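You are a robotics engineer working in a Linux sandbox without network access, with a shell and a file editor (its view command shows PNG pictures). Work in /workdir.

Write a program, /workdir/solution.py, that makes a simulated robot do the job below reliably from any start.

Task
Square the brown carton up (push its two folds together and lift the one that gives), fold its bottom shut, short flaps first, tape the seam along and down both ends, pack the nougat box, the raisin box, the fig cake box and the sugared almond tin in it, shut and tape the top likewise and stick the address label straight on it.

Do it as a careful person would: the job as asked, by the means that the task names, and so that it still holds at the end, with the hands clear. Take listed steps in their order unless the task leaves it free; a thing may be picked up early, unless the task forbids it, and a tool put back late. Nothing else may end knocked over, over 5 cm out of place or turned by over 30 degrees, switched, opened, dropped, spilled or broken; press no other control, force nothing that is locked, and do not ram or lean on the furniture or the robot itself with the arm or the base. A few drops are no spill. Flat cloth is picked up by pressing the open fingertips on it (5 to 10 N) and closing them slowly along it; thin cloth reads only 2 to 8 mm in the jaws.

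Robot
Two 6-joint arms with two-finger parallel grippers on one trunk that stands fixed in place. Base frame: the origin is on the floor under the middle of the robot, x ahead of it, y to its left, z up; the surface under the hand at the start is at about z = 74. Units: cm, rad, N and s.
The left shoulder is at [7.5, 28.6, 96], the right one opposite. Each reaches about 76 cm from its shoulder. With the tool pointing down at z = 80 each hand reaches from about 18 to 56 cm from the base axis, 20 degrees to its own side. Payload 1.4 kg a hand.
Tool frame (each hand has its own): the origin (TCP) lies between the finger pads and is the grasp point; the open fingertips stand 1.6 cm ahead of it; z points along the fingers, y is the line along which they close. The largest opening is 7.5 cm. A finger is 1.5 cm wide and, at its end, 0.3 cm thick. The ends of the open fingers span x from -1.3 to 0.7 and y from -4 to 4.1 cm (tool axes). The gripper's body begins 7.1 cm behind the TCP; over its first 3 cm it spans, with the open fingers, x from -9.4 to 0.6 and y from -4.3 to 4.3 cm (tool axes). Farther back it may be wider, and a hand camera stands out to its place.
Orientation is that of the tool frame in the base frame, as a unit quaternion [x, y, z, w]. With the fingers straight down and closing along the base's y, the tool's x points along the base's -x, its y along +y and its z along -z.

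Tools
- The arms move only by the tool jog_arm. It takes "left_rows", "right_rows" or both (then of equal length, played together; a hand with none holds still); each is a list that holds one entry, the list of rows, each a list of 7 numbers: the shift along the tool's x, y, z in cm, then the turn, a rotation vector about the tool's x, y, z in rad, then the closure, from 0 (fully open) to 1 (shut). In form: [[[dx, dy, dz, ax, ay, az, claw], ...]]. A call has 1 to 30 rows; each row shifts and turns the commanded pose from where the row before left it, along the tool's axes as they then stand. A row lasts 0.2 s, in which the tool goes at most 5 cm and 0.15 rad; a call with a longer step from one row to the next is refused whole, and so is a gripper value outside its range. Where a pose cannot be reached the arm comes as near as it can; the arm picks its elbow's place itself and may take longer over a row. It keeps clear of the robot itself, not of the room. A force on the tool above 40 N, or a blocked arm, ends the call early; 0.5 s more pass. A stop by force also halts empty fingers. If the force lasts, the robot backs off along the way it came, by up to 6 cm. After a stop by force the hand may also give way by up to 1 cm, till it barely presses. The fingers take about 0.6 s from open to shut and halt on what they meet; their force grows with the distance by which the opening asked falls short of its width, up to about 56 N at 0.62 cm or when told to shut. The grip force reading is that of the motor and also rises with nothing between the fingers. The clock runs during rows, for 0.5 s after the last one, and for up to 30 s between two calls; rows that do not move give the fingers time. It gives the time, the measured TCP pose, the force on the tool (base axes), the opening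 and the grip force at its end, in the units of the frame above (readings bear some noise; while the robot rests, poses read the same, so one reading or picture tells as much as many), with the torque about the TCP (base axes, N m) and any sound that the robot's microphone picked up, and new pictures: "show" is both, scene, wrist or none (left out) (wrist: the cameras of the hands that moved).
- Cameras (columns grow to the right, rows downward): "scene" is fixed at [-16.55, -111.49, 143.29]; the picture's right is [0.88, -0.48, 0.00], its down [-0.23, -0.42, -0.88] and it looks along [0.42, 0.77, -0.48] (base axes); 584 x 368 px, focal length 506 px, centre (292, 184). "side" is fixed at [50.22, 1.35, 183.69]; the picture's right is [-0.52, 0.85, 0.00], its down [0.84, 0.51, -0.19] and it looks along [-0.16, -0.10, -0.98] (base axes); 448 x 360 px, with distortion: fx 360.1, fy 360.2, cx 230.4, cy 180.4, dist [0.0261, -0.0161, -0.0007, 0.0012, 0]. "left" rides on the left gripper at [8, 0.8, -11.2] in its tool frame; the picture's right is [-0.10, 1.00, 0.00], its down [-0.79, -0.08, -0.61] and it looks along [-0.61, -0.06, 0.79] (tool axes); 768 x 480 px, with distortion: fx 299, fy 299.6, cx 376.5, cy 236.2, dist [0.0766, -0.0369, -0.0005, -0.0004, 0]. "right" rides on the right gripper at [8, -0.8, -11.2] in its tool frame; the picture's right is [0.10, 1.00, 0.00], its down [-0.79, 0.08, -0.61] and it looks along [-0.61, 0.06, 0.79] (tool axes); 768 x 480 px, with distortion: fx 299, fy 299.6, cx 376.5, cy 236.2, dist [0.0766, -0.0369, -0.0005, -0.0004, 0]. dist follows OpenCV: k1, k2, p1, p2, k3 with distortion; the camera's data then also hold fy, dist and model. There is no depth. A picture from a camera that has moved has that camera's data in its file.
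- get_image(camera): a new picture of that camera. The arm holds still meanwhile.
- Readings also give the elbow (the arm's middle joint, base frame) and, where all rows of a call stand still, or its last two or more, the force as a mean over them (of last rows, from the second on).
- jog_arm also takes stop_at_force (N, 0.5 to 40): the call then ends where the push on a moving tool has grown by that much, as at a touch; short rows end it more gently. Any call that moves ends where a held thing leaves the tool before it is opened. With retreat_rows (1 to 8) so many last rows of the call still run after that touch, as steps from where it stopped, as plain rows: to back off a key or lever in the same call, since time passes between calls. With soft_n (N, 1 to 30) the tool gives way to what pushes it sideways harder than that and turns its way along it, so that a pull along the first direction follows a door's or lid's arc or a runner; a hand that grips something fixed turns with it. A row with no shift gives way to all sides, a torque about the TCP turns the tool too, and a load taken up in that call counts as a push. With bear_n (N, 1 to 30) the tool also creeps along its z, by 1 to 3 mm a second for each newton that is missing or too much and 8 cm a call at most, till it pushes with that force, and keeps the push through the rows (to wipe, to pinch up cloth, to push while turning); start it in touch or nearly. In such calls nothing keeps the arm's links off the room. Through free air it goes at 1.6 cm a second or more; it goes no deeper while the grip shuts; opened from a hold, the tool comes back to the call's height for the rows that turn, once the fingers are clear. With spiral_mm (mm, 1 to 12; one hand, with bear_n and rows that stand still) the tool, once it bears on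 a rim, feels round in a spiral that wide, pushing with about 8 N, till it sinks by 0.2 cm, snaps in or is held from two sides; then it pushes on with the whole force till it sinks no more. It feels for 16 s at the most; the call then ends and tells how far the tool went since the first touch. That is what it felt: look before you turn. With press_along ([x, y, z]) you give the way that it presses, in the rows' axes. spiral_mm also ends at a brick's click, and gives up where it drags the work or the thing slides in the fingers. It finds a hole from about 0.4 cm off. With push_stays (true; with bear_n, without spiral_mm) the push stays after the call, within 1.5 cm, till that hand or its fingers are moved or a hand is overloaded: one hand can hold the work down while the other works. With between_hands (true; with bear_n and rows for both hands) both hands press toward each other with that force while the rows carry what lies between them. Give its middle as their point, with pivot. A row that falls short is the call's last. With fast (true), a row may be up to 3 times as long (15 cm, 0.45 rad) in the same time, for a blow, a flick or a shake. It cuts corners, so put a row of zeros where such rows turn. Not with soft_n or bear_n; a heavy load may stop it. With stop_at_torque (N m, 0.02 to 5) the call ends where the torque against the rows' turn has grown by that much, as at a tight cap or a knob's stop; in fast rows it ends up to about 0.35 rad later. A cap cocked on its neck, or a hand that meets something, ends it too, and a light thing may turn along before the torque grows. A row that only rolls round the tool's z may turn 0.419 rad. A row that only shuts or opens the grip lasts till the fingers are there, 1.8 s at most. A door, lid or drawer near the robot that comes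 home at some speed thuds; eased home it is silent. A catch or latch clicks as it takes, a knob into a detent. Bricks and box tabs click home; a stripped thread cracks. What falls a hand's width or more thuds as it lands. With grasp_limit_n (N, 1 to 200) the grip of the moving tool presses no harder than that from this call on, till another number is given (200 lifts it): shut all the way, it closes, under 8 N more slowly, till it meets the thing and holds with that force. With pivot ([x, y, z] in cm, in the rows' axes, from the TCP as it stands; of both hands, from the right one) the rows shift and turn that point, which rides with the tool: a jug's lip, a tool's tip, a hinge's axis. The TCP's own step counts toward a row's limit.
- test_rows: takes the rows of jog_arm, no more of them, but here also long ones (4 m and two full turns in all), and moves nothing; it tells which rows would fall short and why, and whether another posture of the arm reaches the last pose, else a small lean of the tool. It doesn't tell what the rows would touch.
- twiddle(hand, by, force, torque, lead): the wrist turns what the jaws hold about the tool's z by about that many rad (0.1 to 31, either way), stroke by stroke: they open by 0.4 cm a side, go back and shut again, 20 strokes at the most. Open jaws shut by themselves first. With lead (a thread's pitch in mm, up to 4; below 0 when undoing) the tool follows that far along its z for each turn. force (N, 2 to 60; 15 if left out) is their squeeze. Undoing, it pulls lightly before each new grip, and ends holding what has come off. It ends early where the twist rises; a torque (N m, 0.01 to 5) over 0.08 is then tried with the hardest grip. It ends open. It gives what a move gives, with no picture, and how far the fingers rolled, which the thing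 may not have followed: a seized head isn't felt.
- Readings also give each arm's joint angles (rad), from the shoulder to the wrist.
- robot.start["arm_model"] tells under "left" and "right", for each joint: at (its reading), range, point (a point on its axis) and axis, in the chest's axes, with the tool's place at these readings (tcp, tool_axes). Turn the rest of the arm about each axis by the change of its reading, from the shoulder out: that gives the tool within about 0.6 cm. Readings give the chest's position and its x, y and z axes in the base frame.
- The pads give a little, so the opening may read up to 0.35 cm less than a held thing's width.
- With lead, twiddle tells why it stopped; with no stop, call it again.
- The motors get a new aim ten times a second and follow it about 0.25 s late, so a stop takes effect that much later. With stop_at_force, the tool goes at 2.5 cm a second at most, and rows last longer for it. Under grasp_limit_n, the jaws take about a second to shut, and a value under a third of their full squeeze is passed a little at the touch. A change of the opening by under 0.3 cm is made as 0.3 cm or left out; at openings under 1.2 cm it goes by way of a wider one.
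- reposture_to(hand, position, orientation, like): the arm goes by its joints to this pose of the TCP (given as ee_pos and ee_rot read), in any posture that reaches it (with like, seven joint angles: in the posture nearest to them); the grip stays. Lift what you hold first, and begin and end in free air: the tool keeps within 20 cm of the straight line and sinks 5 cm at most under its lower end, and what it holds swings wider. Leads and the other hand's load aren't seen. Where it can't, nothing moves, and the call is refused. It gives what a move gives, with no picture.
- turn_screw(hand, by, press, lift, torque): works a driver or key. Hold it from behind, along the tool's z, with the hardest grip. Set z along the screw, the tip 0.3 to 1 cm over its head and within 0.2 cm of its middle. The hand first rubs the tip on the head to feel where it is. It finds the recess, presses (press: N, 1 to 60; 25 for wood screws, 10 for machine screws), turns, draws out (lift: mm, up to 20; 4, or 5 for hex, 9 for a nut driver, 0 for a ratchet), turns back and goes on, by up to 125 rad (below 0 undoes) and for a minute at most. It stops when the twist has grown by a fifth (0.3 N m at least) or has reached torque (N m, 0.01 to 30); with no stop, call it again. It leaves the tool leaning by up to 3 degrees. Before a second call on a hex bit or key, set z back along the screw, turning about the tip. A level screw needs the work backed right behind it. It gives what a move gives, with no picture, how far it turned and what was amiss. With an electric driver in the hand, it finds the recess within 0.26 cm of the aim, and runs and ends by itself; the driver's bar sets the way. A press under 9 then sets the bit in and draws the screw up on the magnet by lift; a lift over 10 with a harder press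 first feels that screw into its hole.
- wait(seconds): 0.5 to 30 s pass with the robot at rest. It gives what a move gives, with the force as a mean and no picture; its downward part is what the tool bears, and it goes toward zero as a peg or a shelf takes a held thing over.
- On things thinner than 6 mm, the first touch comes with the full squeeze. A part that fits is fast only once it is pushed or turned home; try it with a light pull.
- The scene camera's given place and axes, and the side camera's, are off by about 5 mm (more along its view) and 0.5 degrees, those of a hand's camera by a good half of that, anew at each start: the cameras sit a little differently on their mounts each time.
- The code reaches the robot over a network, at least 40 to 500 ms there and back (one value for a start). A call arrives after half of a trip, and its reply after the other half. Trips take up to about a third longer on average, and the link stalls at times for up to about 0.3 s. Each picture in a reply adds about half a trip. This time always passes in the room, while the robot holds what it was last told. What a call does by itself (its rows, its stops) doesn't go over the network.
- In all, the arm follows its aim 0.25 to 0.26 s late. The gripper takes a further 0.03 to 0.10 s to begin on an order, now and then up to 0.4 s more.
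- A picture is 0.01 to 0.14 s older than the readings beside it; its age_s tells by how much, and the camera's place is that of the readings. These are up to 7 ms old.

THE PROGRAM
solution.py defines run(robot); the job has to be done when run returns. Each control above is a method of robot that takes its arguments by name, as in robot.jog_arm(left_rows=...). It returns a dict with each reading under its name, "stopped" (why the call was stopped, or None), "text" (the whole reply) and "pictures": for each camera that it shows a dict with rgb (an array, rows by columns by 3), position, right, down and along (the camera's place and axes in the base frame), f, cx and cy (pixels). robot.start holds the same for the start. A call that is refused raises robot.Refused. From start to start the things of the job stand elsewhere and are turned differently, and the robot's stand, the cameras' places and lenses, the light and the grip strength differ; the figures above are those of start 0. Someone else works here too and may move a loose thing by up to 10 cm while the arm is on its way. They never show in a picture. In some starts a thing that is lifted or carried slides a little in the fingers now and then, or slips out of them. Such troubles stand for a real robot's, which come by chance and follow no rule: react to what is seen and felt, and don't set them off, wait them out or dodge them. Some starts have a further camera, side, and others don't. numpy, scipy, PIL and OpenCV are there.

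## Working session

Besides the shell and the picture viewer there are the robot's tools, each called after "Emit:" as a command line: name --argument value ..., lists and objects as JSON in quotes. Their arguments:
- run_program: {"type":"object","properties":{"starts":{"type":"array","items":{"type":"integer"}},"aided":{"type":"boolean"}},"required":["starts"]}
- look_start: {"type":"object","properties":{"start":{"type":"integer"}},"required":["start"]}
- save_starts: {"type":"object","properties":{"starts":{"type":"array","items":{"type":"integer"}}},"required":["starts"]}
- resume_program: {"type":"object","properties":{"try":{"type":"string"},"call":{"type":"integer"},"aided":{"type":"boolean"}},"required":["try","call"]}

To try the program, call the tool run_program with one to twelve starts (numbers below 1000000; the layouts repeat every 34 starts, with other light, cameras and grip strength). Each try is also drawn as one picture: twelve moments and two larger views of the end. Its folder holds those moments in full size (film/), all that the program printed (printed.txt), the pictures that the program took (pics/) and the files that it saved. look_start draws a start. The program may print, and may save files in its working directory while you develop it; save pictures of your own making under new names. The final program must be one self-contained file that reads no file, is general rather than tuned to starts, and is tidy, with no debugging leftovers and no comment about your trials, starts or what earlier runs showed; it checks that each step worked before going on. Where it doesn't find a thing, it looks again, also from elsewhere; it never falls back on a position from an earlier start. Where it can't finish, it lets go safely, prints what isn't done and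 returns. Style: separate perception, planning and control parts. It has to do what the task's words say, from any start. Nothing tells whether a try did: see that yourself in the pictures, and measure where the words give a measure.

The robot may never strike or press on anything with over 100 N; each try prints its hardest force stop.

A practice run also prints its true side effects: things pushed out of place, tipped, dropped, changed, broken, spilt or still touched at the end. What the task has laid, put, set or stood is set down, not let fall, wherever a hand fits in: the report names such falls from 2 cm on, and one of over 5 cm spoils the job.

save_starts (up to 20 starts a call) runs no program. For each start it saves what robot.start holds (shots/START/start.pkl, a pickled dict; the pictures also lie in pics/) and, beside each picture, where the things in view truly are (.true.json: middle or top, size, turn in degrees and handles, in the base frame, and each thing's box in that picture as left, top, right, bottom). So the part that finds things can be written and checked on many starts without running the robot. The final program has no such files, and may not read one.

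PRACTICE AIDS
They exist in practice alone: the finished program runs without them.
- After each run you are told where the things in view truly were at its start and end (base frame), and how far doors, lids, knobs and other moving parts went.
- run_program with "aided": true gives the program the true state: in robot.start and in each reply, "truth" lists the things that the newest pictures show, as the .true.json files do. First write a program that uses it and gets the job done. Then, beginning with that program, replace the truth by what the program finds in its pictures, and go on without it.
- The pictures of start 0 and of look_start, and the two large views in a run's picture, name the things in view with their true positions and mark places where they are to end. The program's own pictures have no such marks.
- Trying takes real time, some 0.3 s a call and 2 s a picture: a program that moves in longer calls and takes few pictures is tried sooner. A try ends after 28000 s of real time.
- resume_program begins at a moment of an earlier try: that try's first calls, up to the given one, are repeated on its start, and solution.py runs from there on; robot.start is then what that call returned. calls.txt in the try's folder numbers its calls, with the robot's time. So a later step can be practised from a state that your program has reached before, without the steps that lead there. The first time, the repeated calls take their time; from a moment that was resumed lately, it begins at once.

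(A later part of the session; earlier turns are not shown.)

```bash
cd /workdir; cat dev/base.py dev/plan.py dev/rig.py
```

```text
import math
import re

import cv2
import numpy as np
from scipy import ndimage, optimize
from scipy.spatial.transform import Rotation

X, Y, Z = np.eye(3)
TABLE = 74.0
HANDS = ('left', 'right')


def vec(*a):
    return np.array(a, float)


def unit(v):
    v = np.asarray(v, float)
    return v / np.linalg.norm(v)


def rot(axis, degrees):
    return Rotation.from_rotvec(unit(axis) * math.radians(degrees)).as_matrix()


def rotvec(R):
    return Rotation.from_matrix(R).as_rotvec()


def from_rotvec(v):
    return Rotation.from_rotvec(v).as_matrix()


def wrap(degrees, period=360.0):
    return (degrees + period / 2) % period - period / 2


def heading(v):
    return math.degrees(math.atan2(v[1], v[0]))


def aim(z, x_hint):
    """Orientation with the given z axis and its x axis as near to the hint as can be."""
    z = unit(z)
    x = unit(np.asarray(x_hint, float) - z * (np.asarray(x_hint, float) @ z))
    return np.column_stack([x, np.cross(z, x), z])


def down(yaw=0.0, tilt=0.0, lean=0.0):
    """Tool facing yaw with the fingers down, then swung forward by tilt and to its left by lean."""
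    return rot(Z, yaw) @ rot(Y, -tilt) @ rot(X, lean) @ np.diag([-1.0, 1.0, -1.0])


class Pose:
    """A rigid transform."""

    def __init__(self, p=(0, 0, 0), R=None):
        self.p = np.array(p, float)
        self.R = np.eye(3) if R is None else np.array(R, float)

    def __matmul__(self, other):
        if isinstance(other, Pose):
            return Pose(self.R @ other.p + self.p, self.R @ other.R)
        return np.asarray(other, float) @ self.R.T + self.p

    def inv(self):
        return Pose(-self.R.T @ self.p, self.R.T)

    def shifted(self, d):
        return Pose(self.p + d, self.R)

    def ahead(self, distance):
        return self.shifted(self.R[:, 2] * distance)

    def turned(self, axis, degrees, about=None):
        about = self.p if about is None else np.asarray(about, float)
        R = rot(axis, degrees)
        return Pose(R @ (self.p - about) + about, R @ self.R)

    def toward(self, other, t):
        return Pose(self.p + (other.p - self.p) * t, self.R @ from_rotvec(rotvec(self.R.T @ other.R) * t))

    def gap(self, other):
        """Distance (cm) and angle (rad) to another pose."""
        return np.linalg.norm(other.p - self.p), np.linalg.norm(rotvec(self.R.T @ other.R))


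class Camera:
    """A picture with the pinhole model and pose of the camera that took it."""

    def __init__(self, picture):
        self.rgb = picture.get('rgb')
        u, _, vt = np.linalg.svd(np.column_stack([picture['right'], picture['down'], picture['along']]))
        self.pose = Pose(picture['position'], u @ vt)
        self.f = vec(picture['f'], picture.get('fy', picture['f']))
        self.c = vec(picture['cx'], picture['cy'])
        self.dist = np.array(picture.get('dist', np.zeros(5)), float)

    def rays(self, uv):
        K = np.array([[self.f[0], 0, self.c[0]], [0, self.f[1], self.c[1]], [0, 0, 1]])
        n = cv2.undistortPoints(np.array(uv, float).reshape(-1, 1, 2), K, self.dist).reshape(-1, 2)
        return np.c_[n, np.ones(len(n))] @ self.pose.R.T

    def on_level(self, uv, z):
        r = self.rays(uv)
        return self.pose.p + r * ((z - self.pose.p[2]) / r[:, 2])[:, None]

    def project(self, points, pose=None):
        """Pixels of the points; those behind the camera or far off its axis get -1000."""
        pose = pose or self.pose
        c = (np.asarray(points, float).reshape(-1, 3) - pose.p) @ pose.R
        n = c[:, :2] / np.maximum(c[:, 2:], 1e-6)
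        r2 = (n ** 2).sum(1)
        bad = (c[:, 2] < 1.0) | (r2 > 2.4)
        r2[bad], n[bad] = 0, 0
        k1, k2, p1, p2, k3 = self.dist
        x, y = n.T
        gain = 1 + r2 * (k1 + r2 * (k2 + r2 * k3))
        uv = np.c_[x * gain + 2 * p1 * x * y + p2 * (r2 + 2 * x * x),
                   y * gain + p1 * (r2 + 2 * y * y) + 2 * p2 * x * y] * self.f + self.c
        uv[bad] = -1000
        return uv


# ---- arm kinematics
ARM_BASE = {'left': vec(6, 30, 96), 'right': vec(6, -30, 96)}
UPPER_ARM, FOREARM, FOREARM_BEND = 26.4, math.hypot(24.5, 6.0), math.atan2(6.0, 24.5)
JOINT_LOW = vec(-2.58, -1.53, 0.04, -1.53, -1.53, -2.05)
JOINT_HIGH = vec(2.58, 2.05, 3.05, 1.53, 1.53, 2.05)
TOOL_DOWN = np.diag([-1.0, 1.0, -1.0])


def solve_arm(hand, pose):
    """Joint angles (yaw, three pitches, side swing, roll), their least margin to a limit, and the joints' places."""
    base = ARM_BASE[hand]
    wrist = pose @ vec(-4.4, 0, -16.63)
    yaw = math.atan2(wrist[1] - base[1], wrist[0] - base[0])
    c, s = math.cos(yaw), math.sin(yaw)
    M = np.array([[c, s, 0], [-s, c, 0], [0, 0, 1]]) @ pose.R @ TOOL_DOWN
    pitch, swing, roll = math.atan2(M[0, 2], M[2, 2]), -math.asin(np.clip(M[1, 2], -1, 1)), math.atan2(M[1, 0], M[1, 1])
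    out = vec(c, s, 0)
    shoulder = base + 2 * out
    joint4 = wrist + 7.4 * (out * math.sin(pitch) + Z * math.cos(pitch))
    r, h = (joint4 - shoulder) @ out, joint4[2] - shoulder[2]
    span = math.hypot(r, h)
    cos_bend = (span ** 2 - UPPER_ARM ** 2 - FOREARM ** 2) / (2 * UPPER_ARM * FOREARM)
    bend = math.acos(np.clip(cos_bend, -1, 1))
    lean = math.atan2(r, h) - math.atan2(FOREARM * math.sin(bend), UPPER_ARM + FOREARM * math.cos(bend))
    elbow_angle = bend + FOREARM_BEND
    q = vec(yaw, lean, elbow_angle, (pitch - lean - elbow_angle + 2 * math.pi) % (2 * math.pi) - math.pi, swing, roll)
    margin = min((q - JOINT_LOW).min(), (JOINT_HIGH - q).min(), (UPPER_ARM + FOREARM - 0.3 - span) / 10)
    elbow = shoulder + UPPER_ARM * (out * math.sin(lean) + Z * math.cos(lean))
    return q, margin, np.array([shoulder, elbow, joint4, wrist])


def joint_axes(hand, q):
    """Axes of the six joints, a point on each, and the tool's pose."""
    R = rot(Z, math.degrees(q[0]))
    side, out = R[:, 1], R[:, 0]
    shoulder = ARM_BASE[hand] + 2 * out
    elbow = shoulder + UPPER_ARM * (out * math.sin(q[1]) + Z * math.cos(q[1]))
    a = q[1] + q[2] - FOREARM_BEND
    joint4 = elbow + FOREARM * (out * math.sin(a) + Z * math.cos(a))
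    R = R @ from_rotvec(Y * (q[1] + q[2] + q[3] - math.pi))
    wrist, swing_axis = joint4 - 7.4 * R[:, 2], R[:, 0]
    R = R @ from_rotvec(X * q[4]) @ from_rotvec(Z * q[5])
    tool = Pose(wrist, R @ TOOL_DOWN) @ Pose((4.4, 0, 16.63))
    return (np.array([Z, side, side, side, swing_axis, R[:, 2]]),
            np.array([ARM_BASE[hand], shoulder, elbow, joint4, wrist, wrist]), tool)


def arm_spheres(hand, pose):
    """Centres and radii of spheres that cover the arm from its elbow on."""
    shoulder, elbow, joint4, wrist = solve_arm(hand, pose)[2]
    motor = np.cross(unit(wrist - joint4), unit(np.cross(Z, wrist - shoulder)))
    centres = [*(pose @ np.array([[-0.4, 0, -1], [-3.6, 0, -5.6], [-3.5, 0, -10.5]])), wrist, wrist + 4.8 * motor, joint4,
               0.7 * joint4 + 0.3 * elbow, 0.35 * joint4 + 0.65 * elbow]
    return np.array(centres), vec(1.0, 2.6, 4.6, 4.7, 4.7, 6.0, 3.5, 3.7)


def arms_apart(left, right):
    """The room (cm) between the two arms."""
    (a, r), (b, _) = arm_spheres('left', left), arm_spheres('right', right)
    return (np.linalg.norm(a[:, None] - b, axis=-1) - r[:, None] - r).min()


JOINT_STIFFNESS = vec(80, 80, 80, 10, 10, 10) * 100
TIP = vec(-0.25, 0, 1.6)


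def tip_at(point, R):
    """The pose that has the fingertips at the point."""
    return Pose(np.asarray(point, float) - R @ TIP, R)


class Push:
    """A pose at which the tool is to exert a force (base axes) at a point of its own (tool axes)."""

    def __init__(self, pose, force=(0, 0, 0), point=TIP):
        self.pose, self.force, self.point = pose, np.array(force, float), np.array(point, float)

    def torques(self, hand):
        """The joint torques, lessened where the command would lie so far off that the arm counts as blocked."""
        axes, origins, _ = joint_axes(hand, solve_arm(hand, self.pose)[0])
        levers = np.cross(axes, self.pose @ self.point - origins)
        torques = levers @ self.force
        return torques * min(1.0, 9.8 / max(np.linalg.norm(torques / JOINT_STIFFNESS @ levers), 1e-6))


# ---- room to move
def turns(axis, angles):
    """Rotation matrices about a base axis (0, 1 or 2) for many angles."""
    i, j = (axis + 1) % 3, (axis + 2) % 3
    R = np.zeros((len(angles), 3, 3))
    R[:, axis, axis], R[:, i, i], R[:, j, j] = 1, np.cos(angles), np.cos(angles)
    R[:, j, i], R[:, i, j] = np.sin(angles), -np.sin(angles)
    return R


def hand_balls(gap):
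    """Balls (x, y, z, radius, in tool axes) that cover the gripper and its camera."""
    finger = [(-0.25, 0.15, 1.1, 0.6), (-0.4, 0.3, -0.3, 0.9), (-2, 0.3, -0.6, 0.7), (-0.6, 0.6, -2.6, 1.1), (-3.6, 0.6, -2.6, 1.0),
              (-0.7, 1.0, -5.2, 1.3), (-3.5, 1.0, -5.2, 1.3), (-6, 0.9, -4.7, 1.2), (-8.4, 1.0, -6, 1.2)]
    body = [(x, y, -8.3, 1.7) for x in (-0.9, -4.4, -7.9) for y in (-2.9, 0, 2.9)]
    rest = [(-4.4, 0, -12, 3.1), (0.5, 0, -12.3, 1.2), (4.2, 0, -12.3, 1.2), (8.4, 0, -12, 2.1)]
    fingers = [(x, side * (y + gap / 2), z, r) for x, y, z, r in finger for side in (1, -1)]
    return np.array([(-4.4, 0, -10, 3.0)] + fingers + body + rest, float)


def arm_balls(hand, q, own):
    """Centres (n, m, 3) and radii (m) of balls that cover the arm and what rides on its tool, for n postures."""
    q = np.atleast_2d(q)
    R = turns(2, q[:, 0])
    out = R[:, :, 0]
    way = lambda a: out * np.sin(a)[:, None] + Z * np.cos(a)[:, None]
    shoulder = ARM_BASE[hand] + 2 * out
    elbow = shoulder + UPPER_ARM * way(q[:, 1])
    joint4 = elbow + FOREARM * way(q[:, 1] + q[:, 2] - FOREARM_BEND)
    R = R @ turns(1, q[:, 1:4].sum(1) - math.pi)
    wrist = joint4 - 7.4 * R[:, :, 2]
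    links = [wrist, wrist + 5.6 * R[:, :, 0], joint4, 0.7 * joint4 + 0.3 * elbow, 0.4 * joint4 + 0.6 * elbow, elbow]
    R = R @ turns(0, q[:, 4]) @ turns(2, q[:, 5]) @ TOOL_DOWN
    tool = wrist[:, None] + (own[:, :3] + vec(4.4, 0, 16.63)) @ R.transpose(0, 2, 1)
    return np.concatenate([tool, np.stack(links, 1)], 1), np.r_[own[:, 3], 4.2, 4.2, 5.2, 3.6, 3.8, 5.0]


class Block:
    """A box in the room."""

    def __init__(self, pose, size):
        self.pose, self.half = pose, np.array(size, float) / 2

    def distance(self, points):
        d = abs((points - self.pose.p) @ self.pose.R) - self.half
        return np.linalg.norm(np.maximum(d, 0), axis=-1) + np.minimum(d.max(-1), 0)


TRUNK = Block(Pose((-3, 0, 60)), (36, 82, 54))


class Space:
    """The room that one arm has among the blocks and beside the other arm."""

    def __init__(self, hand, own, blocks, other=None):
        self.hand, self.own, self.blocks, self.other = hand, own, list(blocks), other

    def rooms(self, q):
        """The least distance to each thing (columns), for each posture (rows)."""
        c, r = arm_balls(self.hand, q, self.own)
        post = np.linalg.norm(c - ARM_BASE[self.hand], axis=-1) - 8
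        post[:, -4:] = 99
        trunk = TRUNK.distance(c) - 1.0
        trunk[:, 0] -= 4.4
        d = [c[..., 2] - TABLE, trunk, post] + [block.distance(c) for block in self.blocks]
        if self.other is not None:
            centres, radii = self.other
            d.append((np.linalg.norm(c[:, :, None] - centres, axis=-1) - radii).min(-1) - 2.0)
        return (np.array(d) - r).min(2).T

    def room(self, q):
        return self.rooms(q).min(1)

    def route(self, start, goal, spare=2.0):
        """Postures from start to goal that keep the spare room, or as much as the two ends have; None if there are none."""
        ends = np.array([start, goal])
        spare = np.r_[np.minimum(spare, (3.0, 1.0, 1.0)), np.full(self.rooms(ends).shape[1] - 3, spare)]
        slack = np.minimum(self.rooms(ends) - 0.3, spare)
        weight = vec(40, 40, 30, 22, 18, 12)
        length = lambda a, b: np.linalg.norm((a - b) * weight, axis=-1)

        def advance(a, b):
            """The farthest posture on the line from a to b that can be reached freely."""
            q = np.linspace(a, b, int(length(a, b) / 1.2) + 2)
            need = np.minimum(spare, (slack + 0.2 * length(q[:, None], ends)[..., None]).min(1))
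            hit = np.flatnonzero((self.rooms(q) < need).any(1))
            return q[max(hit[0] - 2, 0)] if len(hit) else b

        free = lambda a, b: advance(a, b) is b
        if free(start, goal):
            return [start, goal]
        random = np.random.default_rng(1)
        trees = [[(start, None)], [(goal, None)]]
        nearest = lambda tree, q: tree[int(np.argmin(length(np.array([node[0] for node in tree]), q)))]
        for i in range(1200):
            a, b = trees if i % 2 else trees[::-1]
            q = a[random.integers(len(a))][0] + random.normal(size=6) / weight * random.choice([2, 5, 12])
            q = np.clip(q, JOINT_LOW + vec(1, 1, 5, 1, 1, 1) * 0.1, JOINT_HIGH - 0.1)
            near = nearest(a, q)
            q = advance(near[0], q)
            if length(q, near[0]) < 1:
                continue
            a.append((q, near))
            near = nearest(b, q)
            met = advance(near[0], q)
            if met is q:
                path = self.to_root(a[-1])[::-1] + self.to_root(near)
                return self.shorten(path if i % 2 else path[::-1], free, random)
            if length(met, near[0]) > 2:
                b.append((met, near))
        return None

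    @staticmethod
    def to_root(node):
        return [node[0]] + (Space.to_root(node[1]) if node[1] else [])

    @staticmethod
    def shorten(path, free, random):
        for _ in range(60):
            i, j = np.sort(random.uniform(0, len(path) - 1, 2))
            a, b = (path[int(t)] + (path[int(t) + 1] - path[int(t)]) * (t % 1) for t in (i, j))
            if int(j) > int(i) and free(a, b):
                path = path[:int(i) + 1] + [a, b] + path[int(j) + 1:]
        return path


def rows_along(space, path):
    """Tool poses, a row apart, along a path of postures; slower where there is little room and at the ends."""
    hand = space.hand
    q = np.concatenate([np.linspace(a, b, 24, endpoint=False) for a, b in zip(path, path[1:])] + [path[-1:]])
    poses = [joint_axes(hand, v)[2] for v in q]
    gaps = np.array([a.gap(b) for a, b in zip(poses, poses[1:])])
    pace = np.clip(np.delete(space.rooms(q[1:]), (1, 2), 1).min(1) / 6, 0.35, 1)
    cost = np.r_[0, np.cumsum(np.max([gaps[:, 0] / 4, gaps[:, 1] / 0.135, abs(np.diff(q, axis=0)).max(1) / 0.16], 0) / pace + 1e-9)]
    n = math.ceil(cost[-1]) + 1
    steps = np.r_[0.5, np.ones(max(n - 2, 0)), 0.5]
    at = np.cumsum(steps) / steps.sum() * cost[-1]
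    return [joint_axes(hand, vec(*(np.interp(t, cost, q[:, k]) for k in range(6))))[2] for t in at]


# ---- the carton's shape
LENGTH, WIDTH, HEIGHT, FLAP, BOARD = 22.0, 15.0, 9.6, 7.5, 0.35


def carton_blocks(pose, upper=(0, 0), lower=(0, 0)):
    """Walls and flaps of the carton about its middle (x along it); flaps as (short, long) angles, folded inward."""
    blocks = []
    for yaw in (0, 90, 180, 270):
        long = yaw % 180 > 0
        span, off = (LENGTH, WIDTH / 2) if long else (WIDTH, LENGTH / 2)
        wall = pose @ Pose(R=rot(Z, yaw)) @ Pose(X * off)
        blocks.append(Block(wall, (BOARD, span, HEIGHT)))
        for side, angles in ((1, upper), (-1, lower)):
            hinge = Pose(Z * side * (HEIGHT / 2 - (0 if long else 0.4)), rot(Y, -side * angles[long]))
            blocks.append(Block(wall @ hinge @ Pose(Z * side * FLAP / 2), (BOARD, span - 0.5, FLAP)))
    return blocks


class Arm:
    """One arm's wanted state, and the command that brings its soft, rubbing joints there."""

    def __init__(self, hand, pose, claw):
        self.hand, self.claw = hand, claw
        self.goal = self.cmd = self.at = pose
        self.torque, self.drift, self.trim = np.zeros(6), np.zeros(6), np.zeros(3)

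    def plan(self, states):
        """Adds to each (pose, torque, claw) the command and the way in which each joint last moved."""
        last, drift, out = solve_arm(self.hand, self.goal)[0], self.drift, []
        place, trim = self.goal.p, self.trim
        for pose, torque, claw in states:
            q = solve_arm(self.hand, pose)[0]
            drift, last = np.clip(drift + (q - last) / 0.004, -1, 1), q
            reach = np.linalg.norm((pose.p - ARM_BASE[self.hand])[:2])
            friction = vec(0.004, 0.006 + 0.0002 * reach, 0.009, 0.007, 0.008, 0.006)
            offset = friction * drift + torque / JOINT_STIFFNESS
            place, trim = pose.p, trim * math.exp(-np.linalg.norm(pose.p - place) / 15)
            command = joint_axes(self.hand, q + offset)[2] @ joint_axes(self.hand, q)[2].inv() @ pose
            out.append((pose, torque, claw, command.shifted(trim), drift, trim))
        return out

    def forget(self):
        """The robot has set its command to where the tool is."""
        self.goal = self.cmd = self.at
        self.torque, self.drift, self.trim = np.zeros(6), np.zeros(6), np.zeros(3)


class Rig:
    """Both arms and the cameras: turns waypoints into rows and keeps the newest readings."""

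    def __init__(self, robot):
        self.robot = robot
        self.cameras, self.arms, self.short = {}, {}, []
        self.take(robot.start)
        self.arms = {h: Arm(h, self.at[h], float(np.clip(1 - self.gap[h] / 7.5, 0, 1))) for h in HANDS}

    def take(self, reply):
        self.reply = reply
        if 'left_ee_pos' in reply:
            self.at = {h: Pose(reply[h + '_ee_pos'], Rotation.from_quat(reply[h + '_ee_rot']).as_matrix()) for h in HANDS}
            self.force = {h: np.array(reply[h + '_contact_force'], float) for h in HANDS}
            self.gap = {h: reply[h + '_finger_gap'] for h in HANDS}
            for h, arm in self.arms.items():
                arm.at = self.at[h]
        for name, picture in (reply.get('pictures') or {}).items():
            self.cameras[name] = Camera(picture)
        return reply

    def call(self, name, **args):
        return self.take(getattr(self.robot, name)(**args))

    def look(self, name):
        self.call('get_image', camera=name)
        return self.cameras[name]

    def goal(self, hand):
        return self.arms[hand].goal

    def move(self, left=None, right=None, speed=12.0, spin=0.5, show='none', rest=0, **options):
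        """Follow waypoints (a Pose or Push, a claw value, or a pair of both); True if the whole way was gone."""
        ways = {h: w if isinstance(w, list) else [w] for h, w in zip(HANDS, (left, right)) if w is not None}
        track = {h: [(self.arms[h].goal, self.arms[h].torque, self.arms[h].claw)] for h in ways}
        for i in range(max(len(w) for w in ways.values())):
            ends, n = {}, 1
            for h, way in ways.items():
                first = pose, torque, claw = track[h][-1]
                for part in (way[i] if isinstance(way[i], tuple) else (way[i],)) if i < len(way) else ():
                    if isinstance(part, (Pose, Push)):
                        pose, torque = (part, np.zeros(6)) if isinstance(part, Pose) else (part.pose, part.torques(h))
                    else:
                        claw = float(part)
                distance, angle = first[0].gap(pose)
                strain = abs((torque - first[1]) / JOINT_STIFFNESS).max()
                n = max(n, *(math.ceil(v - 1e-6) for v in (5 * distance / speed, 5 * angle / spin, strain / 0.02)))
                ends[h] = first, (pose, torque, claw)
            for h, (a, b) in ends.items():
                track[h] += [(a[0].toward(b[0], k / n), a[1] + (b[1] - a[1]) * k / n, b[2]) for k in range(1, n + 1)]
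        plans = {h: self.arms[h].plan(t[1:] + t[-1:] * rest) for h, t in track.items()}
        self.split_long_rows(plans)
        count = len(next(iter(plans.values())))
        size = math.ceil(count / math.ceil(count / 30))
        return all(self.play({h: p[i:i + size] for h, p in plans.items()}, show if i + size >= count else 'none', options)
                   for i in range(0, count, size))

    def split_long_rows(self, plans):
        i = 0
        while i < len(next(iter(plans.values()))):
            before = {h: p[i - 1][3] if i else self.arms[h].cmd for h, p in plans.items()}
            if any(d > 4.9 or a > 0.148 for d, a in (before[h].gap(p[i][3]) for h, p in plans.items())):
                for h, p in plans.items():
                    p.insert(i, (*p[i][:3], before[h].toward(p[i][3], 0.5), *p[i][4:]))
            else:
                i += 1

    def play(self, plans, show, options):
        rows = {}
        for h, plan in plans.items():
            commands = [self.arms[h].cmd] + [s[3] for s in plan]
            steps = [a.inv() @ b for a, b in zip(commands, commands[1:])]
            rows[h + '_rows'] = [[[*map(float, d.p), *map(float, rotvec(d.R)), s[2]] for d, s in zip(steps, plan)]]
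        reply = self.call('jog_arm', show=show, **rows, **options)
        stopped = reply['stopped'] or ''
        self.short = [h for h in plans if h + ' hand out of reach' in reply['text']]
        for h, plan in plans.items():
            arm = self.arms[h]
            arm.goal, arm.torque, arm.claw, arm.cmd, arm.drift, arm.trim = plan[-1]
        for h in HANDS if stopped else self.short:
            self.arms[h].forget()
        return not stopped and not self.short

    def error(self, hand):
        """How far the fingertips are from where they should be."""
        return self.goal(hand) @ TIP - self.at[hand] @ TIP

    def settle(self, *hands, show='none', within=0.15, tries=2):
        """In free air: trim the commands till the tools stand at their goals."""
        for _ in range(tries):
            off = [h for h in hands if np.linalg.norm(self.error(h)) > within]
            if not off:
                break
            for h in off:
                self.arms[h].trim = self.arms[h].trim + self.error(h)
            self.move(show=show, rest=1, **{h: () for h in off})

    def track(self, within=0.5, tries=3, speed=6.0, show='none', **goals):
        """In contact: go to the goals, and lean the commands on till the tools have come there; True if they have."""
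        for _ in range(tries):
            if not self.move(**goals, speed=speed, rest=1, show=show):
                return False
            errors = {h: self.error(h) for h in goals}
            for h, error in errors.items():
                self.arms[h].trim = self.arms[h].trim + 0.8 * error
            if max(map(np.linalg.norm, errors.values())) < within:
                return True
        return False

    def feel(self, hand, way, reach, step=0.4, lag=0.6, force=5.0):
        """Creep along a straight line till something holds the tool back; gives the pose on that line, or None."""
        way, start, before = unit(way), self.goal(hand), self.force[hand]
        for i in range(1, math.ceil(reach / step) + 1):
            error = self.error(hand)
            if error @ way < 0.6 * lag:
                self.arms[hand].trim = self.arms[hand].trim + 0.7 * (error - way * (error @ way))
            went = self.move(**{hand: start.shifted(way * step * i)}, speed=2.5, rest=1)
            behind = self.error(hand) @ way
            if not went:
                return None if self.short else self.at[hand]
            if behind > lag or (before - self.force[hand]) @ way > force:
                return self.goal(hand).shifted(-way * behind)
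        return None

    def skim(self, hand, way, reach, hover=0.3, step=0.3):
        """Touch the table, then creep along just over it till an edge holds the fingertips back; gives that pose or None."""
        arm, way = self.arms[hand], unit(way)
        self.settle(hand)
        idle = self.force[hand]
        floor = self.feel(hand, -Z, 2.5, step=0.25, force=3.5)
        if floor is None:
            return None
        start, gone = floor.shifted(Z * hover), 0.0
        self.move(**{hand: [start.shifted(Z * 0.8), start.shifted(Z * 0.15)]}, speed=4, rest=1)
        for _ in range(math.ceil(reach / step) + 6):
            load, error = self.force[hand] - idle, start.shifted(way * gone) @ TIP - self.at[hand] @ TIP
            if load[2] > 4 and error[2] > 0.12:
                arm.trim = arm.trim + Z * 0.3
            elif gone > 0.5 and (error @ way > 0.7 or -load @ way > 3.5):
                return start.shifted(way * (gone - error @ way))
            else:
                arm.trim = arm.trim + Z * 0.7 * (error[2] if gone else error[2] + 0.1)
                gone += step
            if gone > reach or not self.move(**{hand: start.shifted(way * gone)}, speed=2.5, rest=1):
                break
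        return None
```

```bash
cd /workdir; cat dev/steps.py; cat dev/exp.py
```

```text
DRY = False
def skim(rig, h, poses, own, want):
    for P in poses:
        rig.move(**{h: P}, speed=2.5, rest=1)
        rig.arms[h].trim = rig.arms[h].trim + 0.8 * Z * (want - (rig.at[h] @ own)[2])
def true_box():
    K, th = true_carton()
    return Pose(K @ vec(-7.5 * cs(th)[0], -7.5 + 7.5 * cs(th)[1], 0), K.R @ rot(Z, (90 - th) / 2))
def stand(x, y, near=0):
    if DRY: return Pose((x, y, TABLE), rot(Z, near))
    B = true_box()
    return Pose((B.p[0], B.p[1], TABLE), rot(Z, near + wrap(heading(B.R[:, 0]) - near, 180)))
PARK = {'left': Pose((30, 22, 104), down(-15, 15)), 'right': Pose((30, -34, 104), down(10, 15))}
def margin(hand, poses):
    return min(solve_arm(hand, getattr(p, 'pose', p))[1] for p in poses)
def best(hand, options, make, enough=0.25):
    return max(options, key=lambda o: min(margin(hand, make(o)), enough))
def tumble(rig, H, half, pts, target, force=9.0, gap=7.5, lean=0, guard=False):
    """H: level frame between the hands, y to the left; pts: the hull in it."""
    depth = lambda a: -(pts @ rot(Y, a).T)[:, 2].min()
    def right(H, out, tilt):
        return H @ tip_at(-Y * (half + 0.3 + out), pivot_R(tilt))
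    tilt = best('right', (10, 20, 30, 40, 50), lambda t: [right(H, 0, t), right(H.shifted(Z * 8), 5, t)])
    def hands(H, a, out=0, f=0, lean=0):
        d = rot(Y, 25 + a) @ X
        L = H @ tip_at(Y * (half + 0.2 + out), rot(X, lean) @ aim(-Y * cs(27)[0] + d * cs(27)[1], d))
        return dict(left=Push(L, -H.R[:, 1] * f), right=Push(right(H, out, tilt), H.R[:, 1] * f))
    hull = Block(H @ Pose((pts.max(0) + pts.min(0)) / 2), np.ptp(pts, axis=0))
    travel(rig, 'left', hands(H, 0, 4)['left'].pose, [hull], 1 - gap / 7.5); kn(rig, 'round', [])
    if guard:
        rig.move(left=hands(H, 0, 1)['left'], rest=1, speed=8); rig.settle('left')
    else:
        travel(rig, 'right', hands(H, 0, 4)['right'].pose, [hull, GUN_BLOCK], 1)
        rig.move(**hands(H, 0, 2), rest=1, speed=8)
        rig.settle(*HANDS)
    rig.move(**hands(H, 0), speed=4)
    rig.move(**hands(H, 0, 0, force), speed=3, rest=1, show='scene'); kn(rig, 'held')
    E = Pose((target[0], target[1], H.p[2]), rot(Z, target[2]))
    for angles in [(a,) for a in range(0, 91, 15)]:
        way = []
        for a in angles:
            P = H.toward(E, min(1, a / 60)); P.p[2] = TABLE + depth(a) + 2.5
            way.append(hands(P, a, 0, force))
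        rig.move(left=[w['left'] for w in way], right=[w['right'] for w in way], speed=8, rest=1, show='scene'); kn(rig, 'turn'); assert DRY or true_box().p[2] > 83
    P.p[2] = TABLE + depth(90) - 0.3
    rig.move(**hands(P, 90, 0, force), speed=3, rest=1); kn(rig, 'down')
    rig.move(**hands(P, 90, 0.5, 0), speed=3)
    way = [hands(P, 90, 3), hands(P.shifted(Z * 4), 50, 6)]
    rig.move(left=[w['left'] for w in way], right=[w['right'] for w in way], show='scene'); kn(rig, 'free', [])
def corners(lo, hi): return np.array([[x, y, z] for x in (lo[0], hi[0]) for y in (lo[1], hi[1]) for z in (lo[2], hi[2])], float)
def swivel(rig, S, half, top, target, flap=0):
    """Pinch the near flap and turn the carton clockwise. S: stand frame with x away from the robot."""
    E = Pose((target[0], target[1], TABLE), rot(Z, target[2]))
    grips = [Pose((-half, 0, top - 7.5), rot(Y, -flap)) @ tip_at((0, y, 5.2), down(90, t)) for t in (30, 20, 40) for y in (-3, 0, -6)]
    G = best('right', grips, lambda G: [S.toward(E, t) @ G.ahead(-b).shifted(Z) for t in (0, 0.5, 1) for b in (0, 5)])
    P = S @ G
    travel(rig, 'right', P.ahead(-6).shifted(Z * 1), [tube(S @ Pose(R=rot(Z, 90)), top)], 0.4)
    rig.move(right=P, rest=1); rig.settle('right')
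    rig.move(right=1, rest=6, grasp_limit_n=15); kn(rig, 'pinch %.2f' % rig.gap['right'], ['right'])
    rig.move(right=[S.toward(E, t).shifted(Z * 0.7) @ G for t in np.linspace(0, 1, 7)] + [E @ G], speed=8, rest=1); rig.settle('right'); kn(rig, 'yawed', ['right'])
    rig.move(right=0.4, rest=3)
    rig.move(right=(E @ G).ahead(-5).shifted(Z * 1), show='scene'); kn(rig, 'free', [])
def folder(S, half, hinge, r=5.8):
    def hands(a, f=0, out=0, up=0):
        c, sn = cs(a); d = {}
        for h, sg in (('left', 1), ('right', -1)):
            own = vec(-1 + 1.5 * np.clip((a - 30) / 30, 0, 1), 0, 1.6)
            p = vec(0, sg * (half + out - r * sn + 0.2 * c), hinge + up + r * c + 0.2 * sn)
            d[h] = Push(S @ at_point(p, rot(Y, -12) @ down(-90 * sg, 45), own), S.R @ vec(0, -sg * c, -sn) * f, own)
        return d
    return hands
def fold(rig, S, half, hinge, moment, angles, r=5.8, ahead=0):
    """Fold the left and the right flap of the stand frame S (y across their hinges) at once."""
    hands = folder(S, half, hinge, r)
    hull = Block(S.shifted(Z * (hinge + 7.9) / 2), (38 - 2 * half, 2 * half + 3, hinge + 7.9))
    for h in ('right', 'left'):
        travel(rig, h, hands(0, 0, 4.5)[h].pose, [hull, GUN_BLOCK], 0.3)
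    rig.settle(*HANDS)
    rig.move(**hands(0), speed=4)
    for a in angles:
        at = lambda a: hands(a, moment / r * np.interp(a, (0, 15, 35, 70), (0, 1, 1, 0.5)) * (1 if half > 10 else np.interp(a, (25, 60), (0, 1.3))))
        ok = rig.track(left=at(a)['left'], right=at(a + ahead * (90 - a) / 90)['right'], within=0.7, show='scene' if a in (60, angles[-1]) else 'none'); kn(rig, 'fold%d' % a)
        assert DRY or max(np.linalg.norm(rig.error(h)) for h in HANDS) < 1.5
    mark(rig, 'folded%d' % half, stage=2.5 if half > 10 else 5)
    return hands
def unfold(rig, hands):
    way = [hands(75), hands(45, 0, 0, 2), hands(0, 0, 4, 2)]
    both(rig, way, speed=8, show='scene'); kn(rig, 'free', [])
OPEN_HULL = np.array([[x, y, z] for x in (-11.2, 11.2) for y in (-7.5, 7.5) for z in (-12.3, 12.3)])
SIZES = {'nougat box': (13, 5.2, 2.4), 'raisin box': (8.5, 5, 3.6), 'fig cake box': (8, 5, 3), 'sugared almond tin': (5.2, 5.2, 5.8)}
def true_blocks():
    b = [Block(Pose(TRUTH[n]['centre'], rot(Z, TRUTH[n]['yaw'])), s) for n, s in SIZES.items() if n in TRUTH]
    b.append(Block(Pose((57.8, 23, 77.7)), (17, 12, 7.6)))
    b.append(Block(Pose((84, -15, 90)), (24, 60, 34)))
    return b
GUN_BLOCK = Block(Pose((46.1, -43.6, 76.9), rot(Z, 10)), (30, 13, 5.8))
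def travel(rig, hand, goal, blocks, claw=None, load=np.zeros((0, 4)), spare=5.0):
    other = HANDS[hand == 'left']
    c, r = arm_balls(other, solve_arm(other, rig.at[other])[0], hand_balls(rig.gap[other]))
    gap = max(rig.gap[hand], 0 if claw is None else 7.5 * (1 - claw))
    space = Space(hand, np.r_[hand_balls(gap), load], list(blocks) + true_blocks(), (c[0], r))
    q, m, _ = solve_arm(hand, getattr(goal, 'pose', goal))
    ends = space.room(np.array([solve_arm(hand, rig.goal(hand))[0], q]))
    path = m > 0 and next(filter(None, (space.route(solve_arm(hand, rig.goal(hand))[0], q, spare * k) for k in (1, 0.6, 0.3, 0.12))), None)
    if m < 0.08 or ends[1] < 0.5 or not path: print('travel', hand, 'margin %.2f' % m, q, 'room', ends, space.rooms(q[None])[0].round(1))
    if not path:
        print('no route'); pickle.dump((hand, space.own, [(b.pose.p, b.pose.R, b.half) for b in space.blocks], space.other, solve_arm(hand, rig.goal(hand))[0], q), open('noroute.pkl', 'wb')); raise SystemExit
    rows = rows_along(space, path)
    if isinstance(goal, Push): rows = [Push(p, goal.force, goal.point) for p in rows]
    return rig.move(**{hand: [p if claw is None else (p, claw) for p in rows]}, speed=25, spin=0.73, rest=1)
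def tube(S, height=24.6):
    return Block(S.shifted(Z * height / 2), (24, 19, height))
def pivot_R(tilt): return rot(Y, -tilt) @ rot(X, 52) @ down(0)
def square(rig):
    F = true_flat()
    flat = Block(F @ Pose((4.8, 3.5, 0.6)), (24.6, 37, 1.2))
    own = vec(-0.25, 0.3, 1.6)
    T = lambda x, z, t=35, y=9: F @ at_point((x, y, z), rot(Y, -t) @ down(-90), own)
    ownr = vec(-0.25, -0.3, 1.6)
    U = lambda y, z, lean=24, x=-4: F @ at_point((x, y, z), rot(X, lean) @ down(0, 8), ownr)
    travel(rig, 'right', U(-17.5, 2.5), [flat, GUN_BLOCK], 1)
    travel(rig, 'left', T(-9.5, 2.5), [flat], 1)
    rig.move(left=T(-9.3, 1.6), right=U(-17, 1.4), rest=1)
    rig.skim('left', F.R[:, 0], 2.7, hover=0.6)
    P = rig.goal('left').shifted(-Z * 0.3)
    rig.move(left=Push(P, F.R @ vec(0.5, 0, -9)), speed=2, rest=2); kn(rig, 'pin', ['left'])
    F = true_flat()
    E = rig.skim('right', F.R[:, 1], 3.6, hover=0.3) or rig.goal('right')
    _, y0, z = F.inv() @ (E @ ownr); print(y0, z)
    def Q(a, fa, fn, dr=0, lean=24, x=-4):
        c, sn = cs(a); r = 15.2 + dr
        return Push(U(y0 + 15.2 - r * c, z + r * sn, lean, x), F.R @ (vec(0, sn, c) * fn + vec(0, c, -sn) * fa), ownr)
    rig.move(right=Q(0, 2.5, 0), speed=2.5, rest=1)
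    rig.move(right=[Q(*w) for w in [(5, 3, 1, 0, 28), (12, 3, 1, 0, 36), (25, 2.5, 1, 0, 52)]], speed=4, rest=1, show='scene'); kn(rig, 'lift', ['right'])
    assert DRY or TRUTH['left wall']['now'] > 15
    rig.move(right=[Q(*w) for w in [(45, 1, 1, -1, 60, -3), (65, 0, 1, -2.5, 60, 0.5), (87, 0, 1, -3.5, 54, 4)]], speed=7, rest=1); kn(rig, 'lift', ['right']); mark(rig, 'upright')
    for top in (138, 138):
        way = [Q(a, 0, 1, -3.5, 54 - 0.4 * (a - 87), 4) for a in np.linspace(87, top, 4)]
        rig.move(right=way, speed=8, rest=10); kn(rig, 'over', ['right'])
        rig.move(right=[Q(a, 0, 0, -3.5, 54 - 0.4 * (a - 87), 4) for a in (125, 105, 87, 68)], speed=8, rest=2); kn(rig, 'back', [])
        if not DRY and TRUTH['left wall']['now'] > 85: break
    rig.move(left=[P.shifted(Z * 0.5), P.ahead(-3), P.ahead(-7).shifted(Z)], speed=5, rest=1, show='scene'); kn(rig, 'unpinned', [])

def both(rig, way, **kw):
    return rig.move(left=[w['left'] for w in way], right=[w['right'] for w in way], **kw)
def upend(rig, H, target, ready=False):
    """H: level frame at the lying carton's middle, x away from its mouth."""
    def hands(S, turn, tilt, back=0, lift=0):
        z = 22.3 * cs(turn)[1] + 6.2 * cs(turn)[0] + lift
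        return {h: (S @ tip_at((0, s * 11.17, z), rot(Y, -tilt) @ down(0))).ahead(-back) for h, s in zip(HANDS, (1, -1))}
    S = H @ Pose((-10.0, 0, 0)); S.p[2] = TABLE
    if not ready:
        for h in HANDS:
            travel(rig, h, hands(S, 0, 69, 3.6)[h], [Block(H, (24.6, 23, 15.6)), GUN_BLOCK], 0.55)
        rig.settle(*HANDS)
        both(rig, [hands(S, 0, 69)], speed=5, rest=1); rig.settle(*HANDS); mark(rig, 'around', stage=1.5)
    rig.move(left=1, right=1, rest=6, grasp_limit_n=10); kn(rig, 'pinch %.2f %.2f' % (rig.gap['left'], rig.gap['right']), [])
    E = Pose((target[0] - 1.3, target[1], TABLE), rot(Z, target[2]))
    M = S.toward(E, 0.5)
    both(rig, [hands(S.toward(M, a / 50), a, 69 - a, 0, 0.8) for a in range(10, 50, 10)] + [hands(M, 50, 19, 0, 0.3)], speed=8, rest=1, show='scene'); kn(rig, 'half', [])
    for h in HANDS:
        rig.move(**{h: 0.6}, rest=2)
        rig.move(**{h: hands(M, 50, 60, 0, 0.3)[h]}, rest=1); rig.settle(h)
        rig.move(**{h: 1}, rest=6, show='scene'); kn(rig, 'regrip %.2f %.2f' % (rig.gap['left'], rig.gap['right']), [])
    both(rig, [hands(M.toward(E, (a - 50) / 40), a, 110 - a, 0, 1.0) for a in range(60, 91, 10)] + [hands(E, 90, 20)], speed=8, rest=2, show='scene'); kn(rig, 'down')
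    rig.move(left=0.6, right=0.6, rest=3)
    both(rig, [hands(E, 90, 20, 5)], speed=6, rest=1, show='scene'); kn(rig, 'free', [])
def long_grip(sg, S, hinge, a, lead=0):
    """Pinch on a long flap's end; S: stand frame with y along the carton, sg: the flap's side in x."""
    H = S @ Pose((7.67 * sg, -7.3, hinge), rot(Y, -a * sg))
    return H @ tip_at((0, 0, 4.3), rot(Y, -lead * sg) @ down(90, 42 if sg > 0 else 30))
def open_hull(S, hinge): return Block(S.shifted(Z * (hinge + 7.6) / 2), (16, 22.6, hinge + 7.6))
def take_flap(rig, sg, S, hinge):
    P = long_grip(sg, S, hinge, 0, 5 + 5 * sg)
    travel(rig, 'right', P.ahead(-6.5), [open_hull(S, hinge), GUN_BLOCK], 0.45)
    rig.move(right=P, rest=1, speed=8); rig.settle('right')
    rig.move(right=(long_grip(sg, S, hinge, 3, 2), 1), rest=5, grasp_limit_n=45); kn(rig, 'pinch %.2f' % rig.gap['right'], ['right'])
def bend(rig, sg, S, hinge, angles):
    for a in angles:
        rig.track(right=Push(long_grip(sg, S, hinge, a, 4), (0, 0, -2.5)), tries=2, within=0.8, show='scene'); kn(rig, 'bend%d %.2f' % (a, rig.gap['right']), ['right'])
def let_go(rig, sg, S, hinge):
    P = long_grip(sg, S, hinge, 42)
    rig.move(right=P, speed=6)
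    rig.move(right=0.65, rest=2)
    rig.move(right=P.ahead(-6.5), speed=8, show='scene'); kn(rig, 'let go', [])
def carry(rig, sg, S, E, hinge, a=3):
    n = 2 + int(S.gap(E)[1] / 0.25)
    rig.move(right=[long_grip(sg, S.toward(E, k / n).shifted(Z * 0.6), hinge, a) for k in range(n + 1)] + [long_grip(sg, E, hinge, a)], speed=8, rest=1)
    rig.settle('right', show='scene'); kn(rig, 'carried', ['right'])
def flatten(rig, sg, S, hinge):
    def state(a, lean, gap, r, force, up=0):
        own = vec(-0.25 + 0.5 * (a - 42) / 48, -sg * gap / 2, 1.6)
        p = Pose((7.67 * sg, -7.3, hinge + up), rot(Y, -a * sg)) @ vec(0.17 * sg, 0, r)
        return Push(S @ at_point(p, rot(Y, -lean * sg) @ down(90, 42), own), S.R @ vec(-0.2 * sg, 0, -1) * force, own), 1 - gap / 7.5
    for w in ((50, 38, 1.7, 4.4, 7), (62, 28, 3.2, 4.6, 8), (76, 18, 4, 4.8, 7), (88, 12, 4.2, 4.8, 7)):
        rig.track(right=state(*w), tries=2, within=0.7, show='scene'); kn(rig, 'flat%d' % w[0], ['right'])
    rig.call('wait', seconds=3)
    rig.move(right=[state(*w) for w in ((70, 14, 4.2, 4.8, 3), (50, 14, 4.2, 4.8, 0, 0.5), (45, 14, 4.2, 4.8, 0, 4))], speed=6)
    rig.move(right=rig.goal('right').ahead(-4), show='scene'); kn(rig, 'let go', [])
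def across(x, y, yaw): return stand(x, y, yaw + 90) @ Pose(R=rot(Z, -90))
def tuck(rig, S, hinge):
    take_flap(rig, 1, S, hinge)
    M = Pose((42, -6, TABLE), rot(Z, -27))
    carry(rig, 1, S, M, hinge); mark(rig, 'tuckpinch', stage=2.7)
    N = across(42, -6, -27)
    B = lambda x, y, z, fw=15: N @ at_point((x, y, hinge + z), rot(Y, -fw) @ rot(X, -44) @ down(90), vec(-1, 0, 1.6))
    way = [B(0.5, 14, 5, 25), B(0.3, 5, 5, 20), B(-0.4, -6.0, 4.5)]
    travel(rig, 'left', way[0], [open_hull(N, hinge)], 1); rig.settle('left')
    rig.move(left=way[1:], speed=8, rest=1); rig.settle('left')
    rig.move(left=Push(B(-0.7, -6.0, -1.2), (0, 0, -2.5)), speed=5, rest=1, show='both'); kn(rig, 'held')
    bend(rig, 1, M, hinge, (20, 40))
    rig.move(left=[B(-0.7, -6.0, 2), B(-0.7, 5, 3, 20), B(0, 16, 4, 25)], speed=8); kn(rig, 'off', [])
    mark(rig, 'bent', stage=2.8)
    flatten(rig, 1, M, hinge); mark(rig, 'tucked', stage=3)
def second(rig, hinge):
    M = across(42, -6, -27)
    travel(rig, 'left', PARK['left'], [open_hull(M, hinge)])
    take_flap(rig, -1, M, hinge)
    E = Pose((42, -6, TABLE), rot(Z, -90))
    carry(rig, -1, M, E, hinge)
    bend(rig, -1, E, hinge, (20, 42, 56)); rig.call('wait', seconds=2)
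    let_go(rig, -1, E, hinge); mark(rig, 'second', stage=4)
def experiment(rig, s):
    stage = s['stage'] if s else 0
    if stage < 1:
        square(rig); mark(rig, 'square', stage=1)
        T = lambda x, z: tip_at((x, -3.9, z), rot(Y, -25) @ down(-90))
        rig.move(left=rig.goal('left').ahead(-1), speed=6)
        rig.move(left=[T(36, 78), T(36, 75)], speed=6, rest=1)
        rig.move(left=[Push(T(36, 74.4), (0, 0, -3)), Push(T(40.5, 74.4), (1.2, 0, -3))], speed=3, rest=1)
        rig.move(left=[T(40.3, 76), T(33, 82), T(30, 90)], speed=6, show='scene'); kn(rig, 'pushed', [])
    if stage < 2:
        B = true_box()
        H = Pose((50.5, -4, 81.9)) if DRY else Pose(B.p, rot(Z, heading(B.R[:, 2])))
        upend(rig, H, (42, -4, 0)); mark(rig, 'up', stage=2)
    S = stand(42, -4, 90) @ Pose(R=rot(Z, -90))
    if stage < 2.5:
        fold(rig, S, 11.17, 16.75, 36, (12, 25, 45, 70, 95, 120))
    if stage < 3:
        rig.call('wait', seconds=2)
        unfold(rig, folder(S, 11.17, 16.75))
        tuck(rig, stand(42, -4, 90) @ Pose(R=rot(Z, -90)), 17.15)
    assert DRY or TRUTH['back bottom flap']['now'] > 35
    if stage < 4:
        second(rig, 17.15)
    if stage < 5:
        S = stand(42, -6, 0)
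        fold(rig, S, 7.67, 17.15, 45, (30, 50, 70, 87), ahead=40)
        rig.call('wait', seconds=3)
        unfold(rig, folder(S, 7.67, 17.15)); mark(rig, 'longs', stage=5)
```

Emit:
resume_program --try "058_start42" --call 91 --aided true

```text
start 42: the program ran to its end; ended at 261 s after 26 calls; force stops 0; side effects: none; picture: runs/060_start42/film.png
truly, at the start (base frame, cm): brown carton middle [44.7, -4.5, 74.2], turned -90.0 degrees; nougat box middle [39.6, 37.1, 75.2], turned -98.0 degrees; brown carton inside top [40.5, -4.5, 81.8], turned -90.0 degrees; raisin box middle [32.9, 23.4, 75.8], turned 22.0 degrees; fig cake box middle [29.1, 12.1, 75.5], turned 95.0 degrees; sugared almond tin middle [50.3, 34.2, 76.9], turned -42.0 degrees; address label middle [55.2, 23.0, 81.5], turned -90.0 degrees; brown carton front bottom flap middle [36.1, -4.5, 74.2], turned to 0.0 degrees (shut 90.0, open 0.0); brown carton left bottom flap middle [36.5, -1.0, 74.8], turned to 0.0 degrees (shut 90.0, open 0.0); brown carton back bottom flap middle [36.1, -19.5, 75.1], turned to 0.0 degrees (shut 90.0, open 0.0); brown carton left wall middle [44.7, -1.0, 74.8], turned to 2.0 degrees (shut 90.0, open 0.0); brown carton right bottom flap middle [36.5, -23.0, 74.4], turned to -0.0 degrees (shut 90.0, open 0.0); brown carton back wall middle [44.7, -19.5, 75.1], turned to 178.0 degrees (shut 90.0, open 0.0); brown carton right wall middle [44.7, -23.0, 74.4], turned to 2.0 degrees (shut 90.0, open 0.0); label feeder middle [57.8, 23.0, 77.7], turned -90.0 degrees; brown carton left top flap middle [52.9, -1.0, 74.8], turned to 0.0 degrees (shut 90.0, open 0.0)
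truly, at the end (base frame, cm): brown carton middle [33.1, 0.2, 86.4], turned -123.0 degrees; nougat box middle [39.6, 37.1, 75.2], turned -98.0 degrees; brown carton inside top [39.5, -4.0, 90.6], turned -123.0 degrees; raisin box middle [32.9, 23.4, 75.8], turned 22.0 degrees; fig cake box middle [29.1, 12.1, 75.5], turned 95.0 degrees; sugared almond tin middle [50.3, 34.2, 76.9], turned -42.0 degrees; address label middle [55.2, 23.0, 81.5], turned -90.0 degrees; brown carton left bottom flap middle [43.3, 2.0, 91.7], turned to 76.0 degrees (shut 90.0, open 0.0); brown carton left wall middle [45.5, 5.0, 86.4], turned to 87.6 degrees (shut 90.0, open 0.0); brown carton back bottom flap middle [44.7, -8.2, 94.9], turned to 16.2 degrees (shut 90.0, open 0.0); brown carton right bottom flap middle [35.4, -10.5, 91.0], turned to 87.6 degrees (shut 90.0, open 0.0); brown carton right wall middle [33.1, -13.6, 86.4], turned to 87.6 degrees (shut 90.0, open 0.0); brown carton back wall middle [45.5, -8.8, 86.4], turned to 92.4 degrees (shut 90.0, open 0.0); brown carton front bottom flap middle [33.1, 0.2, 95.0], turned to 0.1 degrees (shut 90.0, open 0.0); brown carton left top flap middle [45.5, 5.0, 78.2], turned to -0.0 degrees (shut 90.0, open 0.0); label feeder middle [57.8, 23.0, 77.7], turned -90.0 degrees
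truly, parts that move: brown carton front bottom flap turns from 90 (shut) to 0 (open) degrees: 0 at the start, 0 to 0.1 on the way, 0.1 at the end; brown carton left bottom flap turns from 90 (shut) to 0 (open) degrees: 0 at the start, 0 to 132.7 on the way, 76 at the end; brown carton back bottom flap turns from 90 (shut) to 0 (open) degrees: 0 at the start, 0 to 42.2 on the way, 16.2 at the end; brown carton left wall turns from 90 (shut) to 0 (open) degrees: 2 at the start, 2 to 89.1 on the way, 87.6 at the end; brown carton right bottom flap turns from 90 (shut) to 0 (open) degrees: -0 at the start, -0 to 131.8 on the way, 87.6 at the end; brown carton back wall turns from 90 (shut) to 0 (open) degrees: 178 at the start, 90.9 to 178 on the way, 92.4 at the end; brown carton right wall turns from 90 (shut) to 0 (open) degrees: 2 at the start, 2 to 89.1 on the way, 87.6 at the end; brown carton left top flap turns from 90 (shut) to 0 (open) degrees: 0 at the start, 0 to 0 on the way, -0 at the end
#93 free W87 B 76 76 0 0 T -0 -0 1~ 0~ c[42.1 -4.1 86.4] x[-0.03 1 -0 ] z[0 -0 -1] | 
#96 pinch 0.26 W88 B 76 76 0 1 T -0~ -0 1~ 1 c[41.8 -4.1 86.4] x[-0.01 1 -0 ] z[0 -0 -1] | r[49.6 -12.5 96.5] e[-0 0.1 0 ] F[1 -0 1]
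#99 carried W88 B 76 76 0 1 T -0~ -0 1~ 1 c[41.8 -5.7 86.5] x[0.45 0.89 0 ] z[-0 0 -1] | r[44.7 -16.9 96.6] e[0 0.1 0.1] F[2 1 3]
== mark tuckpinch call 99
#105 held W88 B 118 105 0 1 T -0~ -0 1 1 c[41.9 -5.8 86.4] x[0.46 0.89 0 ] z[0 0 -1] | l[38.2 -10 91.6] e[0 0.1 -0.2] F[-0 -1 4] r[44.7 -17 96.6] e[0 0 0.1] F[1 1 1]
#106 bend20 0.29 W87 B 119 106 0 21 T -0~ -0 1 1 c[41.8 -5.9 86.5] x[0.45 0.89 0.01] z[0.01 0.01 -1 ] | r[43.1 -16.2 96.5] e[-0.2 0.1 0.4] F[2 1 6]
#107 bend40 0.29 W87 B 119 106 0 42 T -0~ -0 -0 1~ c[42 -6 86.4] x[0.43 0.9 -0 ] z[-0 0 -1] | r[42 -15.5 95.7] e[0.1 0 0.5] F[-1 1 7]
#108 off W87 B 84 88 0 42 T -0~ -0 -0~ 4 c[42.1 -6 86.4] x[0.44 0.9 -0 ] z[0 -0 -1] | 
== mark bent call 108
#110 flat50 W87 B 80 104 0 30 T -0~ -0 -0~ -1 c[39.4 -5 86.4] x[0.53 0.85 -0 ] z[0 -0 -1] | r[40.1 -15.3 93.1] e[-0.8 -0.3 -1.3] F[1 -0 4]
#112 flat62 W89 B 78 118 0 18 T -0~ -0 -0~ -2 c[38.9 -4.1 86.4] x[0.57 0.82 -0 ] z[-0 -0 -1] | r[38.9 -14.6 92.7] e[-0.9 -0.3 -1.1] F[-1 -0 3]
#113 flat76 W89 B 78 109 0 18 T -0~ -0 -0~ -2 c[38.9 -4.1 86.4] x[0.57 0.82 -0 ] z[0 -0 -1] | r[38.6 -14 92.9] e[-0.3 -0.3 -0.1] F[1 0 2]
#114 flat88 W89 B 77 102 0 16 T -0~ -0 -0~ -2 c[38.9 -4.1 86.4] x[0.57 0.82 -0 ] z[-0 -0 -1] | r[38.6 -13.8 93 ] e[-0.1 -0.2 0.6] F[0 -0 4]
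#117 let go W88 B 76 88 0 16 T -0~ -0 -0~ -0~ c[39.3 -4.3 86.4] x[0.55 0.83 -0 ] z[-0 -0 -1] | 
== mark tucked call 117
Traceback (most recent call last):
  File "solution.py", line 610, in run
    experiment(rig, restore(rig))
    ~~~~~~~~~~^^^^^^^^^^^^^^^^^^^
  File "solution.py", line 905, in experiment
    assert DRY or TRUTH['back bottom flap']['now'] > 35
           ^^^^^^^^^^^^^^^^^^^^^^^^^^^^^^^^^^^^^^^^^^^^
AssertionError
```

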